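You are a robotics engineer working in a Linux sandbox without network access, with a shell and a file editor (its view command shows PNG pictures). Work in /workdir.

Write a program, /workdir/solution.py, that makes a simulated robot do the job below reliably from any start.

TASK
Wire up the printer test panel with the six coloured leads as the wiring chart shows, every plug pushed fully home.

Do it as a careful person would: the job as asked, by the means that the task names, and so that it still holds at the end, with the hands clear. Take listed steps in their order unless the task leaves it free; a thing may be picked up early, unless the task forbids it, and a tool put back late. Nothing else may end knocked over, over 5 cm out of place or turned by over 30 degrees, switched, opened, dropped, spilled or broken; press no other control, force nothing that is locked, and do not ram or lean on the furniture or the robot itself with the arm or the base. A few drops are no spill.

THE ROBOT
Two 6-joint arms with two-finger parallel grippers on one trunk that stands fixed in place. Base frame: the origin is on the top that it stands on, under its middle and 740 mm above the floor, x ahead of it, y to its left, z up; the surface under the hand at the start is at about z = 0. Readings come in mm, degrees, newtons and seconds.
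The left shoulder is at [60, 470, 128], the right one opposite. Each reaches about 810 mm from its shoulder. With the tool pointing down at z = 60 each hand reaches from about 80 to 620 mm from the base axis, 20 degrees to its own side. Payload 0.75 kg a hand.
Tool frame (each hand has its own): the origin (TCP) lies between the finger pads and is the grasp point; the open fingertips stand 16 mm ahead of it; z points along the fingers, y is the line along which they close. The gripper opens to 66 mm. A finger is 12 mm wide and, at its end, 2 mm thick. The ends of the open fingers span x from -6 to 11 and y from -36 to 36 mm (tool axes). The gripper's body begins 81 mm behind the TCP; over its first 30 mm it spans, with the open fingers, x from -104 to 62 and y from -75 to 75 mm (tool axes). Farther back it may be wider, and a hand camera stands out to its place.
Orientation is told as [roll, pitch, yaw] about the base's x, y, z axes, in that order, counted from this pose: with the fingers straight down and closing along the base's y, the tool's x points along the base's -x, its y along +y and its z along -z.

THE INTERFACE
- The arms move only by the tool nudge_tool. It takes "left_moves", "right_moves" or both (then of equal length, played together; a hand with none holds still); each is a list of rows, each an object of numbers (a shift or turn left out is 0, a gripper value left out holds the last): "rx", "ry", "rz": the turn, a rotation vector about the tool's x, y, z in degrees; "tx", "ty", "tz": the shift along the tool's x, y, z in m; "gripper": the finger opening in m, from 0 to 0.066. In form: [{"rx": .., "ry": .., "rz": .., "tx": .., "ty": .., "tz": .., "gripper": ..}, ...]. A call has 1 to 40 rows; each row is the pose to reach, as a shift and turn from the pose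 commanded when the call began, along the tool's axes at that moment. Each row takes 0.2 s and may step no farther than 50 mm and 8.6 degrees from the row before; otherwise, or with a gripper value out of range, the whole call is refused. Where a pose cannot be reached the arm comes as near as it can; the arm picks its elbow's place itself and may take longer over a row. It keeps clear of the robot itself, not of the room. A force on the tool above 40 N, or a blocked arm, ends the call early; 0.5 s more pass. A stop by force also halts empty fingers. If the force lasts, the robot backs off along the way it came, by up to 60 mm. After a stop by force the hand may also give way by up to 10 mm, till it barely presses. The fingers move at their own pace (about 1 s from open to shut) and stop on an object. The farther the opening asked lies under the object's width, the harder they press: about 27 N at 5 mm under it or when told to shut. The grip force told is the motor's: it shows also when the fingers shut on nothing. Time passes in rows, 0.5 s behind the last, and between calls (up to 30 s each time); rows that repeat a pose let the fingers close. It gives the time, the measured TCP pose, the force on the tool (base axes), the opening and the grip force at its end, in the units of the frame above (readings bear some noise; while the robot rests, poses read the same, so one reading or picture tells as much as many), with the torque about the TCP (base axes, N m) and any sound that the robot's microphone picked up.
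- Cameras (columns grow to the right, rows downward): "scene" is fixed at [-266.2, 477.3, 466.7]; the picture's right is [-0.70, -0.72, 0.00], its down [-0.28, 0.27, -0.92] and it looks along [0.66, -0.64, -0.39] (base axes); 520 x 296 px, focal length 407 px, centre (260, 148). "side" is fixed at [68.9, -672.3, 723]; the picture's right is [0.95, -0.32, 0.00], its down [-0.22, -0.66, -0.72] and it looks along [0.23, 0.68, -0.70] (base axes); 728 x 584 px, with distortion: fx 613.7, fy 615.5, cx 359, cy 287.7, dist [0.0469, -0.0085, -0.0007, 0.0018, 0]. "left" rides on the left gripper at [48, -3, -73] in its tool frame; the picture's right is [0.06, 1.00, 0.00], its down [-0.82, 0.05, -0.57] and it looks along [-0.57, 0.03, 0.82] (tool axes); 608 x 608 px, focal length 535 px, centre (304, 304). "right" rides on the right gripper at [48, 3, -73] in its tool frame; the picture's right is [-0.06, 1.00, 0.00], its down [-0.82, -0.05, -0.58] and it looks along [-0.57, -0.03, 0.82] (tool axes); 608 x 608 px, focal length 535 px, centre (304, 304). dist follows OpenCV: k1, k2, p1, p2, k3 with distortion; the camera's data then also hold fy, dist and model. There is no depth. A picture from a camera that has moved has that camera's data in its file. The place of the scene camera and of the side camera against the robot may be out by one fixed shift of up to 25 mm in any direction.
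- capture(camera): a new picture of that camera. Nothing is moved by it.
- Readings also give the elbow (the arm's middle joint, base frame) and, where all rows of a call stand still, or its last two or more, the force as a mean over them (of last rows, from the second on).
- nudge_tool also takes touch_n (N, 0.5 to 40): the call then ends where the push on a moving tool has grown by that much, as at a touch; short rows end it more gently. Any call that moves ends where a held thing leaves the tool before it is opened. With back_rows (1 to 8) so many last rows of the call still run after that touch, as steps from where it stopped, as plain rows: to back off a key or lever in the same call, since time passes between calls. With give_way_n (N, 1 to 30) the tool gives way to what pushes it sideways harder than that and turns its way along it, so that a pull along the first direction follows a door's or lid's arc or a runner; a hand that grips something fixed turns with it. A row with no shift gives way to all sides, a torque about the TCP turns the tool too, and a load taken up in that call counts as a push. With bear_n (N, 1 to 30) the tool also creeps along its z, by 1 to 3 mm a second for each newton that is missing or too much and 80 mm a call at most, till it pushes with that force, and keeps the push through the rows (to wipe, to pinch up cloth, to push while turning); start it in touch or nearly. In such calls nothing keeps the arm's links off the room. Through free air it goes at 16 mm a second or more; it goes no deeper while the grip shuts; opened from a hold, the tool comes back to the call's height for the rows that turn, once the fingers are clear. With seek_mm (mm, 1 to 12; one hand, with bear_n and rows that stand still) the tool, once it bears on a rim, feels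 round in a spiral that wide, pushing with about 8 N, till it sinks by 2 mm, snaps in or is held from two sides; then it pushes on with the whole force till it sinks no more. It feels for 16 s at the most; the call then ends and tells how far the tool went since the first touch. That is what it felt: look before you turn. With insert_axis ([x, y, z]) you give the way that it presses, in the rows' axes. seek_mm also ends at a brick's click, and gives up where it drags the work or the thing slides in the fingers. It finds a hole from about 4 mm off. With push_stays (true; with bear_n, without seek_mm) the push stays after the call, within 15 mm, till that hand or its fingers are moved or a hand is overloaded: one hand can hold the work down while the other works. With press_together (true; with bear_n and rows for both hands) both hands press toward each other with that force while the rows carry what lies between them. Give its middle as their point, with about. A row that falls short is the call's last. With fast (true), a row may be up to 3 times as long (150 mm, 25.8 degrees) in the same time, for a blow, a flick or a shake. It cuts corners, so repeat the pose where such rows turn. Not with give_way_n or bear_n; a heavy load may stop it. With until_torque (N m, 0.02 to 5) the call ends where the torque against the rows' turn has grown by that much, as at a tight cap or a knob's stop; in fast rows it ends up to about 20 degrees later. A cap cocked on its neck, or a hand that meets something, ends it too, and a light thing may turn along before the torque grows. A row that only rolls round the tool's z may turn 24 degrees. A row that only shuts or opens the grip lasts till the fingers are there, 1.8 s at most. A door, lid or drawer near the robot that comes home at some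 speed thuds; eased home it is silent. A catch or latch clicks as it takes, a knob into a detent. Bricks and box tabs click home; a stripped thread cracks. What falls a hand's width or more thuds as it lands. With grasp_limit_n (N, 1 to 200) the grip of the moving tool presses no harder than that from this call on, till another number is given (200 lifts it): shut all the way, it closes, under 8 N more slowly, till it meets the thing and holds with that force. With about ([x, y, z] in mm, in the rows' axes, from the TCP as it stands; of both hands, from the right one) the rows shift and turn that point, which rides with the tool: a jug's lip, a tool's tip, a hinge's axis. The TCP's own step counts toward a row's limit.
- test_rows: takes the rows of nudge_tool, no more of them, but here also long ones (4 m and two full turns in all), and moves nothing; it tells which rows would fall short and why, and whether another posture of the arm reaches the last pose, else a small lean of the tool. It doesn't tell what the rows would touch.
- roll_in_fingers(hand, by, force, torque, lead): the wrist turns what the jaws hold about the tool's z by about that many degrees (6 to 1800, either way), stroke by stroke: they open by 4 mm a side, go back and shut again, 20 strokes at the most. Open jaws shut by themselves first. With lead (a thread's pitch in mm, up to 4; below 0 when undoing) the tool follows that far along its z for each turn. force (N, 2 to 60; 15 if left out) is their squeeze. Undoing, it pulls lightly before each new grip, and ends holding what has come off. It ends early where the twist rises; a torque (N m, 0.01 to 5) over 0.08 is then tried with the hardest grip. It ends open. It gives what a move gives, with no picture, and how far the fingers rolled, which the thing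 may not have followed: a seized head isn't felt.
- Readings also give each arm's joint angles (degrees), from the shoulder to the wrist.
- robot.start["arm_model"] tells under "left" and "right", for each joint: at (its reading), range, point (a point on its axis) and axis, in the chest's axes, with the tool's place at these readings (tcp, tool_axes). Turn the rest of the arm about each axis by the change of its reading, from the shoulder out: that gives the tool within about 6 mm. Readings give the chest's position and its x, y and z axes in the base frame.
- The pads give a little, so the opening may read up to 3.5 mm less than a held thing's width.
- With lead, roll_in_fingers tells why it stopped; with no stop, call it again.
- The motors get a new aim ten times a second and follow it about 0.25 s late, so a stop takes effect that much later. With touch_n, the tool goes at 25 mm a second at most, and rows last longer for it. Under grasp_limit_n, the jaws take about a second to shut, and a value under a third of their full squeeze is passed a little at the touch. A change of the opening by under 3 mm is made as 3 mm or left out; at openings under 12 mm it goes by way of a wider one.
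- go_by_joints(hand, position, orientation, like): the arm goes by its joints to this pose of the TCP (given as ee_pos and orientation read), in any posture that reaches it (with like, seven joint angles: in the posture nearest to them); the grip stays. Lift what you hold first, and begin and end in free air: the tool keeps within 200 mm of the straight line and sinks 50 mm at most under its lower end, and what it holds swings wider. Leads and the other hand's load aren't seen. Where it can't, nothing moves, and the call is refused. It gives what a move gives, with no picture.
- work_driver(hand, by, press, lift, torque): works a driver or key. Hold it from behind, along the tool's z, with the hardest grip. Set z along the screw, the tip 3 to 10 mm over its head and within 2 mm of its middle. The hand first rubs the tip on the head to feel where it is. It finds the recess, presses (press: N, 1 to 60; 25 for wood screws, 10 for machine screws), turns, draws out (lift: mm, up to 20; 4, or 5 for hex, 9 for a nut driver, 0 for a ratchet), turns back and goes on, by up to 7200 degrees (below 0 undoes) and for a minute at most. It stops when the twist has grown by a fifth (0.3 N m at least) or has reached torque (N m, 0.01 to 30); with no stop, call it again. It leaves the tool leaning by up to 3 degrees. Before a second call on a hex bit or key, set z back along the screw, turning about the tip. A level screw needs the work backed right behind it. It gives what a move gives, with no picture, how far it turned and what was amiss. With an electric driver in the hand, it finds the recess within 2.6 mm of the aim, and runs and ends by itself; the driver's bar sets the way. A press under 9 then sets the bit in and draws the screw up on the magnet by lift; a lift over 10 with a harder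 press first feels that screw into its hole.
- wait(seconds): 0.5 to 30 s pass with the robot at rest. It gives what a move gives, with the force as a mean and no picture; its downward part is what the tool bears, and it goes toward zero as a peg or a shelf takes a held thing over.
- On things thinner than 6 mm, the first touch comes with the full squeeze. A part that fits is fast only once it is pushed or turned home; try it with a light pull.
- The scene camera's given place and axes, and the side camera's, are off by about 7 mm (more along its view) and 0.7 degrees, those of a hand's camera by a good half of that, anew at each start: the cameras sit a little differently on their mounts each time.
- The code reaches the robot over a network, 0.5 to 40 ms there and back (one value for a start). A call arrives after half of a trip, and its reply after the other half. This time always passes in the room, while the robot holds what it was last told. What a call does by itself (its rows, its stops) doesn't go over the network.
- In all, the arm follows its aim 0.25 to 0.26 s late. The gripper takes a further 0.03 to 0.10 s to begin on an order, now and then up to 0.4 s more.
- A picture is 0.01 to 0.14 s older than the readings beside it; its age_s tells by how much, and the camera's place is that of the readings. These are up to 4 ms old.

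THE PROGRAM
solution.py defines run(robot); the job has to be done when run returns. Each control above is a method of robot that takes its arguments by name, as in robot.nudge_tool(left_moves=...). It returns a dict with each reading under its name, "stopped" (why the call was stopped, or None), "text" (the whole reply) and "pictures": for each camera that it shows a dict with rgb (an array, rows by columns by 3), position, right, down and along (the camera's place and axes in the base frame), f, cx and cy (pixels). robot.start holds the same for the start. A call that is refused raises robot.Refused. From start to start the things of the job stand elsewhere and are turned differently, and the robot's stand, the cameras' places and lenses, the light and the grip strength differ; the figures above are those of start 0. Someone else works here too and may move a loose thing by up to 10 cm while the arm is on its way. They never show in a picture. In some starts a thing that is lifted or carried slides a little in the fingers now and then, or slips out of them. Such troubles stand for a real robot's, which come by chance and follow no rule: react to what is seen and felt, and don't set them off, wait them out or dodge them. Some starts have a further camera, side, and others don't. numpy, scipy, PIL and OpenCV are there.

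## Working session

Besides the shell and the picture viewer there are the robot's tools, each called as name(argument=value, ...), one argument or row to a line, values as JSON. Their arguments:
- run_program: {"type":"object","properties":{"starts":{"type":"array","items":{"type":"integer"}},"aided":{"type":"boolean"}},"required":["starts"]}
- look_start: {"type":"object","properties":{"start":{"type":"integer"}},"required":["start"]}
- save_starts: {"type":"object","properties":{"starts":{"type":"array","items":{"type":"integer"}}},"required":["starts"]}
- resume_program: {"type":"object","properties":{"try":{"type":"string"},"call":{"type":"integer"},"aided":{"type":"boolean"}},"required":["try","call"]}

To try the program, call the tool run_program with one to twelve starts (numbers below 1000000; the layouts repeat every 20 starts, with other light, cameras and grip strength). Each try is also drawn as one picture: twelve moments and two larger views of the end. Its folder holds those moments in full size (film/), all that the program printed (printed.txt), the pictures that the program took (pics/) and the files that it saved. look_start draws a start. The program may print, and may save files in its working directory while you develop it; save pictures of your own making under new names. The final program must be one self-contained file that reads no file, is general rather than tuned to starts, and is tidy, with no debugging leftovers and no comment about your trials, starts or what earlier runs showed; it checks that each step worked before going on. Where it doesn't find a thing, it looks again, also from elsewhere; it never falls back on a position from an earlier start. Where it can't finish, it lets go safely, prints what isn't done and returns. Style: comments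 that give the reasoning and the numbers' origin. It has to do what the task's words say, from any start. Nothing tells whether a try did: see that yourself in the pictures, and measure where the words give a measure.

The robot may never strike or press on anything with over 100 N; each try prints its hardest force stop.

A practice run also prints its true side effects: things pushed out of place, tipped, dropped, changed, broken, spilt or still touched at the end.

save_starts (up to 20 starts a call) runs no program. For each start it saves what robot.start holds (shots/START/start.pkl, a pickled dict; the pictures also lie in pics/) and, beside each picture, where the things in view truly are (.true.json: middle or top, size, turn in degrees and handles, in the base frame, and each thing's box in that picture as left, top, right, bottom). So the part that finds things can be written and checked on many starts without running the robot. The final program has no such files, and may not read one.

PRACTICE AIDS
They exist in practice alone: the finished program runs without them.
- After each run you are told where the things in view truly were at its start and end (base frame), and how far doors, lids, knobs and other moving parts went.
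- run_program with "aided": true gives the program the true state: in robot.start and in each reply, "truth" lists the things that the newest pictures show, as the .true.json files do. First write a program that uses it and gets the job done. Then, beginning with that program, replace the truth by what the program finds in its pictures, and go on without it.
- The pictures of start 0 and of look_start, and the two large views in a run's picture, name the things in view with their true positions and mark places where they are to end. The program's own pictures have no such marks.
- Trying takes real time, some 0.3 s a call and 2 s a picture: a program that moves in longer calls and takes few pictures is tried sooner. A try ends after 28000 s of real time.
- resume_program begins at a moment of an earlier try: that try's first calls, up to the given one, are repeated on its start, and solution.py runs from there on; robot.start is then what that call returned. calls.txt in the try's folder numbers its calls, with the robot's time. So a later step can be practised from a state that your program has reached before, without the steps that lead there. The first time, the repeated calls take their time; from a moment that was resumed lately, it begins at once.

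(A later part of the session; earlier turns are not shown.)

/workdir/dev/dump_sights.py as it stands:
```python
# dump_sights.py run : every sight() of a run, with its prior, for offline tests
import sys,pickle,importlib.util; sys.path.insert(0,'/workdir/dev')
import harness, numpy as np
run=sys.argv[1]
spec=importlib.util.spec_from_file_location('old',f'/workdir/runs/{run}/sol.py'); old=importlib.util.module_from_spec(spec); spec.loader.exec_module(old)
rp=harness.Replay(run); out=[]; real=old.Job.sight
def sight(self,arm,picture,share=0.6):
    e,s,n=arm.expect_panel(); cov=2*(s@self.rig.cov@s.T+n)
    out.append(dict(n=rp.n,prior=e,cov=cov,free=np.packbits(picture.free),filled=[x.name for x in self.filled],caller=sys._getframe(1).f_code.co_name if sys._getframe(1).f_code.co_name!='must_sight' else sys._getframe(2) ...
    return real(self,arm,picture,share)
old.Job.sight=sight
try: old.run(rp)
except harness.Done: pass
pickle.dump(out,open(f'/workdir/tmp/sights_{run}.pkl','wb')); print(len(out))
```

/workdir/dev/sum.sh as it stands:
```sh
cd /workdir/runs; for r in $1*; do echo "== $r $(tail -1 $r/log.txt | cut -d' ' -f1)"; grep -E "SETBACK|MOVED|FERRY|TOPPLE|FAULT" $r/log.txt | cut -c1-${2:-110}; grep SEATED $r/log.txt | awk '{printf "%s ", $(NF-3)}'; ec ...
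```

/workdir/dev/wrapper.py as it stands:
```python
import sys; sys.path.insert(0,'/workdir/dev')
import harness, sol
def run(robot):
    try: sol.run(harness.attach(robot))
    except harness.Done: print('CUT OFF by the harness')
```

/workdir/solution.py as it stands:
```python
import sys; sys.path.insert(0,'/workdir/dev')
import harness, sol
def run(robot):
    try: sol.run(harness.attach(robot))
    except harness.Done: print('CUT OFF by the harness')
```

run_program(
  starts=[12,14,16,3,9],
)

```text
start 12: the program ran to its end; ended at 1057 s after 932 calls; force stops 0; side effects: none; picture: runs/017_start12/film.png
truly, at the start (base frame, mm): red lead middle [266.0, 107.0, 15.0]; red lead plug middle [351.0, 135.0, 17.0], turned -90.0 degrees; red lead plug middle [351.0, 77.0, 17.0], turned -90.0 degrees; green lead middle [266.0, -18.0, 15.0]; green lead plug middle [351.0, 11.0, 17.0], turned -90.0 degrees; green lead plug middle [350.0, -47.0, 17.0], turned -90.0 degrees; blue lead middle [265.0, 230.0, 15.0]; blue lead plug middle [351.0, 259.0, 17.0], turned -90.0 degrees; blue lead plug middle [351.0, 201.0, 17.0], turned -90.0 degrees; yellow lead middle [266.0, -390.0, 15.0]; yellow lead plug middle [350.0, -361.0, 17.0], turned -90.0 degrees; yellow lead plug middle [350.0, -419.0, 17.0], turned -90.0 degrees; white lead middle [266.0, -142.0, 15.0]; white lead plug middle [350.0, -113.0, 17.0], turned -90.0 degrees; white lead plug middle [350.0, -171.0, 17.0], turned -90.0 degrees; orange lead middle [266.0, -266.0, 15.0]
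truly, at the end (base frame, mm): red lead middle [330.0, 164.0, 25.0]; red lead plug middle [387.0, 287.0, 32.0], turned -90.0 degrees; red lead plug middle [382.0, 38.0, 32.0], turned -96.0 degrees; green lead middle [289.0, 144.0, 22.0]; green lead plug middle [384.0, 209.0, 31.0], turned -98.0 degrees; green lead plug middle [295.0, 17.0, 18.0], turned -122.0 degrees; blue lead middle [305.0, 50.0, 23.0]; blue lead plug middle [384.0, 127.0, 32.0], turned -90.0 degrees; blue lead plug middle [381.0, -31.0, 32.0], turned -92.0 degrees; yellow lead middle [241.0, -357.0, 15.0]; yellow lead plug middle [326.0, -329.0, 17.0], turned -92.0 degrees; yellow lead plug middle [325.0, -387.0, 17.0], turned -91.0 degrees; white lead middle [307.0, -199.0, 25.0]; white lead plug middle [380.0, -100.0, 32.0], turned -86.0 degrees; white lead plug middle [375.0, -301.0, 32.0], turned -97.0 degrees; orange lead middle [247.0, -183.0, 15.0]
Chart: X red, Y green, Z blue, E yellow, FAN white, STOP orange
control box Y: the green plug is not well in the fingers
device Y: the green plug is not well in the fingers
control box X: the left hand does not get where it should
control box X: the left hand does not get where it should
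device X: the left hand does not get where it should
device X: the panel is not seen where it was
device X: the plug does not go home
device X: the plug does not go home
device X: the plug does not go home
device Z: the blue plug is not well in the fingers
control box FAN: the white plug is not well in the fingers
control box STOP: the orange plug is not well in the fingers
control box STOP: the panel is not seen where it was
control box STOP: the panel is not seen where it was
control box STOP: the panel is not seen where it was
control box STOP: the panel is not seen where it was
control box E: the panel is not seen where it was
control box E: the panel is not seen where it was
control box E: the panel is not seen where it was
control box E: the panel is not seen where it was
control box E: the panel is not seen where it was
device STOP: the panel is not seen where it was
device STOP: the panel is not seen where it was
CUT OFF by the harness

start 14: the program ran to its end; ended at 369 s after 289 calls; force stops 1, the hardest at 47 N; side effects: none; picture: runs/017_start14/film.png
truly, at the start (base frame, mm): red lead middle [270.0, 108.0, 15.0]; red lead plug middle [354.0, 138.0, 17.0], turned -89.0 degrees; red lead plug middle [356.0, 80.0, 17.0], turned -89.0 degrees; green lead middle [273.0, -16.0, 15.0]; green lead plug middle [357.0, 14.0, 17.0], turned -89.0 degrees; green lead plug middle [358.0, -44.0, 17.0], turned -89.0 degrees; blue lead middle [267.0, 231.0, 15.0]; blue lead plug middle [351.0, 262.0, 17.0], turned -89.0 degrees; blue lead plug middle [353.0, 204.0, 17.0], turned -89.0 degrees; yellow lead middle [282.0, -389.0, 15.0]; yellow lead plug middle [365.0, -358.0, 17.0], turned -89.0 degrees; yellow lead plug middle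 [367.0, -416.0, 17.0], turned -89.0 degrees; white lead middle [276.0, -140.0, 15.0]; white lead plug middle [360.0, -110.0, 17.0], turned -89.0 degrees; white lead plug middle [361.0, -168.0, 17.0], turned -89.0 degrees; orange lead middle [279.0, -265.0, 15.0]
truly, at the end (base frame, mm): red lead middle [316.0, 54.0, 22.0]; red lead plug middle [363.0, 141.0, 23.0], turned -61.0 degrees; red lead plug middle [409.0, 10.0, 32.0], turned -89.0 degrees; green lead middle [338.0, 76.0, 25.0]; green lead plug middle [405.0, 179.0, 32.0], turned -87.0 degrees; green lead plug middle [409.0, -24.0, 32.0], turned -91.0 degrees; blue lead middle [286.0, -10.0, 19.0]; blue lead plug middle [255.0, 120.0, 17.0], turned -7.0 degrees; blue lead plug middle [410.0, -59.0, 32.0], turned -89.0 degrees; yellow lead middle [282.0, -389.0, 15.0]; yellow lead plug middle [365.0, -358.0, 17.0], turned -89.0 degrees; yellow lead plug middle [367.0, -416.0, 17.0], turned -89.0 degrees; white lead middle [276.0, -140.0, 15.0]; white lead plug middle [360.0, -110.0, 17.0], turned -89.0 degrees; white lead plug middle [361.0, -168.0, 17.0], turned -89.0 degrees; orange lead middle [279.0, -265.0, 15.0]
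Chart: X red, Y green, Z blue, E yellow, FAN white, STOP orange
device X: the left hand does not get where it should
device X: the left arm was stopped: stopped in row 6 (left hand): the force on the tool passed its limit at 47 N (the readings are from after the stop); the commanded pose is now the measured one
device X: the left hand does not get where it should
device X: the left hand does not get where it should
device X: the left hand does not get where it should
device Z: the left hand does not get where it should
device Z: the left hand does not get where it should
device Z: the left hand does not get where it should
device Z: the left hand does not get where it should
device Z: the left hand does not get where it should
control box FAN: the left hand does not get where it should
control box FAN: the left hand does not get where it should
control box FAN: the left hand does not get where it should
control box FAN: the left hand does not get where it should
control box FAN: the left hand does not get where it should
device FAN: the left hand does not get where it should
device FAN: the left hand does not get where it should
device FAN: the left hand does not get where it should
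device FAN: the left hand does not get where it should
device FAN: the left hand does not get where it should
control box STOP: the left hand does not get where it should
control box STOP: the left hand does not get where it should
control box STOP: the left hand does not get where it should
CUT OFF by the harness

start 16: the program ran to its end; ended at 1243 s after 1144 calls; force stops 0; side effects: none; picture: runs/017_start16/film.png
truly, at the start (base frame, mm): red lead middle [241.0, 155.0, 15.0]; red lead plug middle [327.0, 181.0, 17.0], turned -92.0 degrees; red lead plug middle [325.0, 123.0, 17.0], turned -92.0 degrees; green lead middle [238.0, 30.0, 15.0]; green lead plug middle [323.0, 57.0, 17.0], turned -92.0 degrees; green lead plug middle [322.0, -1.0, 17.0], turned -92.0 degrees; blue lead middle [244.0, 278.0, 15.0]; blue lead plug middle [330.0, 305.0, 17.0], turned -92.0 degrees; blue lead plug middle [328.0, 247.0, 17.0], turned -92.0 degrees; yellow lead middle [228.0, -342.0, 15.0]; yellow lead plug middle [313.0, -315.0, 17.0], turned -92.0 degrees; yellow lead plug middle [311.0, -373.0, 17.0], turned -92.0 degrees; white lead middle [234.0, -94.0, 15.0]; white lead plug middle [320.0, -67.0, 17.0], turned -92.0 degrees; white lead plug middle [318.0, -125.0, 17.0], turned -92.0 degrees; orange lead middle [231.0, -218.0, 15.0]
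truly, at the end (base frame, mm): red lead middle [321.0, 175.0, 25.0]; red lead plug middle [380.0, 299.0, 32.0], turned -86.0 degrees; red lead plug middle [373.0, 51.0, 32.0], turned -97.0 degrees; green lead middle [306.0, 120.0, 22.0]; green lead plug middle [378.0, 219.0, 32.0], turned -88.0 degrees; green lead plug middle [372.0, 17.0, 32.0], turned -97.0 degrees; blue lead middle [296.0, 64.0, 23.0]; blue lead plug middle [376.0, 139.0, 32.0], turned -89.0 degrees; blue lead plug middle [372.0, -18.0, 32.0], turned -95.0 degrees; yellow lead middle [292.0, -131.0, 22.0]; yellow lead plug middle [371.0, -53.0, 32.0], turned -90.0 degrees; yellow lead plug middle [367.0, -210.0, 32.0], turned -92.0 degrees; white lead middle [303.0, -202.0, 29.0]; white lead plug middle [370.0, -86.0, 32.0], turned -91.0 degrees; white lead plug middle [365.0, -290.0, 32.0], turned -93.0 degrees; orange lead middle [318.0, -241.0, 24.0]
Chart: X red, Y green, Z blue, E yellow, FAN white, STOP orange
device Y: the green plug is not well in the fingers
device FAN: the white plug is not well in the fingers
control box STOP: the right hand does not get where it should
control box E: the yellow plug is not well in the fingers
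device STOP: the orange plug is not seen in it
device FAN: the white plug is not seen in it
control box FAN: the white plug is not seen in it
All twelve plugs are home.

start 3: the program ran to its end; ended at 1673 s after 1501 calls; force stops 0; side effects: none; picture: runs/017_start3/film.png
truly, at the start (base frame, mm): red lead middle [250.0, 111.0, 15.0]; red lead plug middle [335.0, 140.0, 17.0], turned -90.0 degrees; red lead plug middle [334.0, 82.0, 17.0], turned -90.0 degrees; green lead middle [250.0, -13.0, 15.0]; green lead plug middle [334.0, 16.0, 17.0], turned -90.0 degrees; green lead plug middle [334.0, -42.0, 17.0], turned -90.0 degrees; blue lead middle [250.0, 235.0, 15.0]; blue lead plug middle [335.0, 264.0, 17.0], turned -90.0 degrees; blue lead plug middle [335.0, 206.0, 17.0], turned -90.0 degrees; yellow lead middle [249.0, -385.0, 15.0]; yellow lead plug middle [333.0, -356.0, 17.0], turned -90.0 degrees; yellow lead plug middle [333.0, -414.0, 17.0], turned -90.0 degrees; white lead middle [249.0, -137.0, 15.0]; white lead plug middle [334.0, -108.0, 17.0], turned -90.0 degrees; white lead plug middle [334.0, -166.0, 17.0], turned -90.0 degrees; orange lead middle [249.0, -261.0, 15.0]
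truly, at the end (base frame, mm): red lead middle [330.0, 134.0, 25.0]; red lead plug middle [385.0, 258.0, 32.0], turned -86.0 degrees; red lead plug middle [384.0, 10.0, 32.0], turned -96.0 degrees; green lead middle [315.0, 77.0, 22.0]; green lead plug middle [385.0, 178.0, 32.0], turned -84.0 degrees; green lead plug middle [384.0, -24.0, 32.0], turned -96.0 degrees; blue lead middle [307.0, 22.0, 23.0]; blue lead plug middle [385.0, 99.0, 32.0], turned -88.0 degrees; blue lead plug middle [385.0, -58.0, 32.0], turned -93.0 degrees; yellow lead middle [307.0, -172.0, 23.0]; yellow lead plug middle [385.0, -93.0, 32.0], turned -88.0 degrees; yellow lead plug middle [384.0, -251.0, 32.0], turned -91.0 degrees; white lead middle [315.0, -227.0, 22.0]; white lead plug middle [385.0, -127.0, 32.0], turned -88.0 degrees; white lead plug middle [384.0, -330.0, 32.0], turned -93.0 degrees; orange lead middle [337.0, -280.0, 35.0]
Chart: X red, Y green, Z blue, E yellow, FAN white, STOP orange
control box Y: the green plug is not well in the fingers
control box X: the red plug is not well in the fingers
control box Z: the blue plug is not well in the fingers
device X: the panel is not seen where it was
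device X: the plug does not go home
device X: the plug does not go home
device X: the plug does not go home
device X: the plug does not go home
control box E: the yellow plug is not well in the fingers
device E: the plug does not go home
device E: the plug does not go home
device E: the plug does not go home
device E: the plug does not go home
CUT OFF by the harness

start 9: the program ran to its end; ended at 827 s after 717 calls; force stops 0; side effects: none; picture: runs/017_start9/film.png
truly, at the start (base frame, mm): red lead middle [277.0, 113.0, 15.0]; red lead plug middle [363.0, 140.0, 17.0], turned -91.0 degrees; red lead plug middle [362.0, 82.0, 17.0], turned -91.0 degrees; green lead middle [276.0, -12.0, 15.0]; green lead plug middle [361.0, 16.0, 17.0], turned -91.0 degrees; green lead plug middle [360.0, -42.0, 17.0], turned -91.0 degrees; blue lead middle [279.0, 236.0, 15.0]; blue lead plug middle [365.0, 263.0, 17.0], turned -91.0 degrees; blue lead plug middle [364.0, 206.0, 17.0], turned -91.0 degrees; yellow lead middle [269.0, -384.0, 15.0]; yellow lead plug middle [354.0, -356.0, 17.0], turned -91.0 degrees; yellow lead plug middle [353.0, -414.0, 17.0], turned -91.0 degrees; white lead middle [273.0, -136.0, 15.0]; white lead plug middle [358.0, -108.0, 17.0], turned -91.0 degrees; white lead plug middle [357.0, -166.0, 17.0], turned -91.0 degrees; orange lead middle [271.0, -260.0, 15.0]
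truly, at the end (base frame, mm): red lead middle [365.0, 134.0, 23.0]; red lead plug middle [416.0, 259.0, 32.0], turned -91.0 degrees; red lead plug middle [412.0, 9.0, 32.0], turned -92.0 degrees; green lead middle [344.0, 78.0, 22.0]; green lead plug middle [414.0, 178.0, 32.0], turned -89.0 degrees; green lead plug middle [411.0, -25.0, 32.0], turned -94.0 degrees; blue lead middle [334.0, 23.0, 23.0]; blue lead plug middle [413.0, 98.0, 32.0], turned -90.0 degrees; blue lead plug middle [410.0, -59.0, 32.0], turned -95.0 degrees; yellow lead middle [331.0, -171.0, 23.0]; yellow lead plug middle [410.0, -94.0, 32.0], turned -90.0 degrees; yellow lead plug middle [407.0, -251.0, 32.0], turned -92.0 degrees; white lead middle [339.0, -228.0, 22.0]; white lead plug middle [409.0, -128.0, 32.0], turned -89.0 degrees; white lead plug middle [406.0, -331.0, 32.0], turned -93.0 degrees; orange lead middle [354.0, -285.0, 26.0]
Chart: X red, Y green, Z blue, E yellow, FAN white, STOP orange
device X: the left hand does not get where it should
device X: the left hand does not get where it should
device X: the left hand does not get where it should
device X: the left hand does not get where it should
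device X: the left hand does not get where it should
device Z: the blue plug is not well in the fingers
device FAN: the white plug is not well in the fingers
All twelve plugs are home.
```

```bash
bash /workdir/dev/sum.sh 017
```

```text
== 017_start12 932
43 FAULT control box Y turn
54 SETBACK control box Y the green plug is not well in the fingers
113 FAULT device Y turn
124 SETBACK device Y the green plug is not well in the fingers
187 FAULT control box X turn
190 SETBACK control box X the left hand does not get where it should
201 SETBACK control box X the left hand does not get where it should
239 FAULT control box X weak
279 FERRY [-150.   26.    5.    0.    0.    0.]
349 FAULT device X edge
350 SETBACK device X the left hand does not get where it should
373 SETBACK device X the panel is not seen where it was
377 MOVED [400.6 -50.5  11.9  -0.    0.2   0.5]
437 FAULT device X weak
501 SETBACK device X the plug does not go home
598 SETBACK device X the plug does not go home
695 SETBACK device X the plug does not go home
712 FAULT device Z way
718 SETBACK device Z the blue plug is not well in the fingers
775 FAULT control box FAN socket
783 SETBACK control box FAN the white plug is not well in the fingers
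885 FAULT control box STOP turn
896 SETBACK control box STOP the orange plug is not well in the fingers
902 SETBACK control box STOP the panel is not seen where it was
905 SETBACK control box STOP the panel is not seen where it was
908 SETBACK control box STOP the panel is not seen where it was
911 SETBACK control box STOP the panel is not seen where it was
914 SETBACK control box E the panel is not seen where it was
917 SETBACK control box E the panel is not seen where it was
920 SETBACK control box E the panel is not seen where it was
923 SETBACK control box E the panel is not seen where it was
926 SETBACK control box E the panel is not seen where it was
929 SETBACK device STOP the panel is not seen where it was
932 SETBACK device STOP the panel is not seen where it was
7.2 7.7 1.2 7.0 7.1 4.8 5.1 5.2 5.2 5.3 5.3 5.2 5.3 5.3 7.5 7.2 7.1 
== 017_start14 289
169 FERRY [-150.   26.    5.    0.    0.    0.]
236 FAULT device X edge
242 SETBACK device X the left hand does not get where it should
243 SETBACK device X the left arm was stopped: stopped in row 6 (left hand): the force on the tool passed its 
249 SETBACK device X the left hand does not get where it should
251 SETBACK device X the left hand does not get where it should
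253 SETBACK device X the left hand does not get where it should
255 SETBACK device Z the left hand does not get where it should
257 SETBACK device Z the left hand does not get where it should
259 SETBACK device Z the left hand does not get where it should
261 SETBACK device Z the left hand does not get where it should
263 SETBACK device Z the left hand does not get where it should
265 SETBACK control box FAN the left hand does not get where it should
267 SETBACK control box FAN the left hand does not get where it should
269 SETBACK control box FAN the left hand does not get where it should
271 SETBACK control box FAN the left hand does not get where it should
273 SETBACK control box FAN the left hand does not get where it should
275 SETBACK device FAN the left hand does not get where it should
277 SETBACK device FAN the left hand does not get where it should
279 SETBACK device FAN the left hand does not get where it should
281 SETBACK device FAN the left hand does not get where it should
283 SETBACK device FAN the left hand does not get where it should
285 SETBACK control box STOP the left hand does not get where it should
287 SETBACK control box STOP the left hand does not get where it should
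289 SETBACK control box STOP the left hand does not get where it should
7.5 7.7 7.3 7.2 
== 017_start16 1143
90 FAULT device Y socket
98 SETBACK device Y the green plug is not well in the fingers
178 FAULT control box X weak
412 FAULT device FAN way
418 SETBACK device FAN the white plug is not well in the fingers
475 FAULT control box STOP turn
478 SETBACK control box STOP the right hand does not get where it should
545 FAULT control box E socket
553 SETBACK control box E the yellow plug is not well in the fingers
656 FAULT device STOP weak
663 SETBACK device STOP the orange plug is not seen in it
764 FAULT device E weak
808 SETBACK device FAN the white plug is not seen in it
921 SETBACK control box FAN the white plug is not seen in it
7.3 7.8 0.1 6.5 7.3 7.8 7.7 6.9 7.4 7.3 7.3 5.2 6.5 5.3 5.4 7.7 6.5 0.2 7.1 5.6 5.4 7.7 7.0 10.9 7.0 7.1 7.0 6.6 6.2 6.5 7.5 7.4 7.1 6.0 7.0 7.4 5.5 7.7 7.0 7.2 7.1 6.9 6.5 6.5 7.4 7.4 7.1 7.0 7.4 5.5 7.7 7.0 7.2 7.1 6.9 6.5 6.5 7.4 7.4 7.0 
== 017_start3 1501
41 FAULT control box Y lift
46 SETBACK control box Y the green plug is not well in the fingers
118 FAULT device Y weak
164 FAULT control box X way
170 SETBACK control box X the red plug is not well in the fingers
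227 FAULT control box Z socket
235 SETBACK control box Z the blue plug is not well in the fingers
301 SETBACK device X the panel is not seen where it was
410 SETBACK device X the plug does not go home
454 FAULT device X weak
490 SETBACK device X the plug does not go home
583 SETBACK device X the plug does not go home
670 SETBACK device X the plug does not go home
842 FAULT device FAN weak
935 FAULT control box E way
941 SETBACK control box E the yellow plug is not well in the fingers
1205 SETBACK device E the plug does not go home
1285 SETBACK device E the plug does not go home
1328 FAULT device E weak
1364 SETBACK device E the plug does not go home
1444 SETBACK device E the plug does not go home
7.3 2.0 7.5 7.3 7.3 5.5 5.5 5.5 5.5 5.5 5.5 5.5 5.6 5.5 5.5 5.5 5.5 5.9 5.9 7.8 7.2 2.8 7.3 7.2 7.4 7.0 7.5 5.1 7.2 7.1 5.7 5.6 5.7 5.6 5.6 5.5 5.5 5.5 5.5 5.4 5.6 5.4 5.6 5.6 
== 017_start9 716
167 FERRY [-150.   18.    5.    0.    0.    0.]
234 FAULT device X edge
236 SETBACK device X the left hand does not get where it should
239 SETBACK device X the left hand does not get where it should
242 SETBACK device X the left hand does not get where it should
245 SETBACK device X the left hand does not get where it should
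249 SETBACK device X the left hand does not get where it should
269 FAULT device Z socket
277 SETBACK device Z the blue plug is not well in the fingers
380 FAULT device FAN turn
391 SETBACK device FAN the white plug is not well in the fingers
7.3 7.9 7.6 7.6 7.6 7.4 7.1 7.3 7.2 7.6 7.8 7.6 7.2 7.8 7.3 7.0 7.2 6.7 7.0 7.1 7.6 7.6 7.7 7.5 7.2 7.7 7.2 6.9 7.2 6.7 6.9 7.3 7.6 7.5 7.7 
```

```bash
cd /workdir/dev; cp wrapper.py ../solution.py; for k in 3 12 16 9; do python3 dump_sights.py 017_start$k 2>&1 | tail -1; done; grep -n SEATED ../runs/017_start3/log.txt | awk '$(NF-3)<6.3' | sed -n '2,3p;15,20p' | cut -d: -f2; grep SEATED ../runs/017_start16/log.txt | awk '$(NF-3)<6.6 || $(NF-3)>8 || $(NF-1)<0.9'
```

```text
3
3
10
37
335 SEATED device X 5.5 78 1.0 192.0
361 SEATED device X 5.5 78 1.0 180.0
741 SEATED device Z 5.9 78 1.0 165.0
849 SEATED device FAN 2.8 66 0.82 191.0
1100 SEATED device STOP 5.1 76 0.94 187.0
1130 SEATED device E 5.7 69 0.86 230.0
1156 SEATED device E 5.6 66 0.81 210.0
1182 SEATED device E 5.7 59 0.73 217.0
185 SEATED control box X 0.1 84 1.0 209.0
217 SEATED control box X 6.5 80 1.0 192.0
466 SEATED device FAN 7.4 44 0.53 155.0
663 SEATED device STOP 5.2 14 0.17 43.0
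705 SEATED device STOP 6.5 78 0.94 163.0
751 SEATED device E 5.3 84 1.0 183.0
771 SEATED device E 5.4 78 0.93 175.0
806 SEATED device STOP 6.5 75 0.9 168.0
808 SEATED device FAN 0.2 11 0.12 20.0
856 SEATED device FAN 7.1 50 0.6 183.0
858 SEATED device E 5.6 84 1.0 188.0
891 SEATED device E 5.4 72 0.86 195.0
921 SEATED control box FAN 10.9 21 0.26 18.0
981 SEATED control box X 6.2 80 1.0 177.0
1007 SEATED control box X 6.5 80 1.0 190.0
1016 SEATED device STOP 6.0 83 1.0 177.0
1044 SEATED device FAN 7.4 52 0.63 186.0
1046 SEATED device E 5.5 84 1.0 178.0
1083 SEATED control box Y 6.5 80 1.0 135.0
1085 SEATED control box X 6.5 80 1.0 200.0
1096 SEATED device FAN 7.4 48 0.58 192.0
1098 SEATED device E 5.5 67 0.8 189.0
1135 SEATED control box Y 6.5 80 1.0 130.0
1137 SEATED control box X 6.5 80 1.0 197.0
```

```bash
cd /workdir; wc -l src/*.py dev/*.py; cat src/a_shapes.py
```

```text
   155 src/a_shapes.py
   383 src/b_vision.py
   256 src/c_arms.py
   604 src/d_job.py
    19 dev/aims.py
   126 dev/arm.py
    45 dev/ba0.py
    44 dev/base.py
    65 dev/calib.py
    11 dev/draw.py
    14 dev/dump_sights.py
    34 dev/exp.py
    35 dev/faults.py
    63 dev/fingcal.py
    57 dev/harness.py
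    15 dev/joints.py
    25 dev/kin.py
     8 dev/pics.py
    59 dev/plug.py
    21 dev/rec.py
    15 dev/replay.py
    10 dev/sheet.py
  1398 dev/sol.py
     9 dev/startup.py
    83 dev/vis.py
    80 dev/vis2.py
     5 dev/wrapper.py
  3639 total
"""Wires the printer test panel as its chart shows, with two arms and their hand cameras.

The arms' readings are degrees off and a slot forgives only about 2 mm, so the work is steered by
sight: the known outlines of fingers, sockets and plugs are fitted to the hand cameras' pictures.
Each view of the panel also refines a model of the arms' errors, which carries a hand from one
view to the next. Lengths are in mm, forces in N, and poses are 4 x 4 matrices.
"""
import itertools
from collections import namedtuple

import cv2
import numpy as np
from numpy.linalg import inv, norm
from scipy.spatial.transform import Rotation


class Setback(Exception):
    """A step did not work; the job recovers and tries again."""


# ---------------------------------------------------------------------------------- geometry

def pose(x=0.0, y=0.0, z=0.0, roll=0.0, pitch=0.0, yaw=0.0):
    matrix = np.eye(4)
    matrix[:3, :3] = Rotation.from_euler("xyz", [roll, pitch, yaw], degrees=True).as_matrix()
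    matrix[:3, 3] = x, y, z
    return matrix


def angles(matrix):
    """Roll, pitch and yaw in degrees."""
    return Rotation.from_matrix(matrix[:3, :3]).as_euler("xyz", degrees=True)


def twist(vector):
    """The pose of a shift and a rotation vector."""
    matrix = np.eye(4)
    matrix[:3, :3] = Rotation.from_rotvec(vector[3:]).as_matrix()
    matrix[:3, 3] = vector[:3]
    return matrix


def untwist(matrix):
    return np.r_[matrix[:3, 3], Rotation.from_matrix(matrix[:3, :3]).as_rotvec()]


def apply(matrix, points):
    return np.asarray(points, float) @ matrix[:3, :3].T + matrix[:3, 3]


def distance(a, b):
    return norm(a[:3, 3] - b[:3, 3])


def between(a, b, share):
    return a @ twist(share * untwist(inv(a) @ b))


def subdivide(start, stops, mm, degrees):
    """Poses along the straight lines through the stops, no farther apart than given."""
    poses = []
    for stop in stops:
        step = untwist(inv(start) @ stop)
        count = int(max(norm(step[:3]) / mm, np.degrees(norm(step[3:])) / degrees)) + 1
        poses += [between(start, stop, (k + 1) / count) for k in range(count)]
        start = stop
    return poses


def spread(mm, degrees, pivot=(0, 0, 0)):
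    """Covariance of a pose that is this unsure in place and in turn about the pivot."""
    lever = np.eye(6)
    lever[:3, 3:] = np.cross(np.eye(3), pivot)
    sigma = np.r_[np.broadcast_to(mm, 3), np.radians(np.broadcast_to(degrees, 3))]
    return lever @ np.diag(sigma ** 2) @ lever.T


def grid(xs, ys, zs):
    return np.array(list(itertools.product(xs, ys, zs)), float)


def blocked(eye, points, low, high):
    """Which sight lines from the eye to the points pass through the box from low to high."""
    rays = points - eye + 1e-9
    a, b = (np.array(low) - eye) / rays, (np.array(high) - eye) / rays
    enter, leave = np.minimum(a, b).max(1), np.maximum(a, b).min(1)
    return (enter < leave) & (enter < 1) & (leave > 0)


# ------------------------------------------------------------------------------------- shapes
# Sizes of the panel, plugs and fingers are measured in the hand cameras' pictures.
# Panel frame: origin on the mat under the middle of the control box's face, x into the sockets,
# y to the left. All twelve sockets lie in the plane x = 0, labelled in the order of the chart's
# rows: the box's at a pitch of 34, the devices' at a pitch of 80 on both sides of it.

Socket = namedtuple("Socket", "name row y on_device half_slot")
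LABELS = ("X", "Y", "Z", "E", "FAN", "STOP")
HALF_SLOTS = (6.1, 6.1, 6.1, 6.1, 4.1, 4.1)
BOX = [Socket(f"control box {LABELS[row]}", row, (2.5 - row) * 34, False, HALF_SLOTS[row])
       for row in range(6)]
DEVICES = [Socket(f"device {LABELS[row]}", row, y, True, HALF_SLOTS[row])
           for row, y in enumerate((335, 255, 175, -175, -255, -335))]
SOCKETS = BOX + DEVICES
SLOT_Z = 19.5
MAT_THICKNESS = 12.0

# Plug frame: origin in the middle of the 20 x 16 x 10 body, x along the nose. The plug is home
# when its body meets the socket's face, that is, with the whole nose inside.
NOSE = 7.3
TIP = 10 + NOSE
_ROUND = grid((0, 1), (0, 1), (0, 1))[1:]
BODY = np.concatenate([corner * ([9.2, 7.25, 4.25] + 0.75 * _ROUND / norm(_ROUND, axis=1)[:, None])
                       for corner in grid((-1, 1), (-1, 1), (-1, 1))])

# A lead's colour, the weights of red, green and blue that set it off from the mat, the fingers
# and the cream sockets, and the half width of its plugs' noses.
Lead = namedtuple("Lead", "colour channel half_nose")
CHANNELS = {"red": (1, -0.5, -0.5), "green": (-0.5, 1, -0.5), "blue": (-0.7, -0.1, 0.8),
            "yellow": (0.5, 0.5, -1), "orange": (0.9, 0, -0.9), "white": (0, 0.3, 0.7)}
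# Each colour's range of hues and least saturation; in strong light yellow goes pale and greenish.
HUES = {"red": (-13, 13, 0.5), "orange": (13, 41, 0.48), "yellow": (41, 95, 0.33),
        "green": (105, 170, 0.38), "blue": (196, 240, 0.5)}
CREAM = np.array([1, 0, -0.35])
MAT_RGB = np.array([80.0, 92.0, 102.0])

DOWN = pose(pitch=180)  # the tool with its fingers straight down, closing along y


def ground(x, y):
    """The height that a plug rests on. The mat ends 213 before the sockets and 390 to each side."""
    return -MAT_THICKNESS * np.clip(np.maximum(-213 - x, abs(y) - 390) / 10, 0, 1)


def mouth(socket):
    return pose(0, socket.y, SLOT_Z)


def plugged(socket, depth=NOSE):
    """A plug in line with the socket, its tip this deep inside."""
    return mouth(socket) @ pose(depth - TIP)


def nose_corners(lead):
    """The nose is 5.7 high and ends in a 1.2 chamfer."""
    half = lead.half_nose
    return np.r_[grid((10, TIP - 1.2), (-half, half), (-2.85, 2.85)),
                 grid((TIP,), (1.2 - half, half - 1.2), (-1.65, 1.65))]


def finger_corners(opening, side):
    """A finger's silhouette as its camera sees it, in the tool frame: far edge, tip, near edge."""
    return np.array([[-16.6, 4.0, -23.8], [-2.1, 0, 16.2], [9.2, 0, 16.0], [8.0, 2.0, 15.5],
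                     [12.95, 13.15, -9.5]]) * [1, side, 1] + [0, side * (opening / 2 - 0.07), 0]
```

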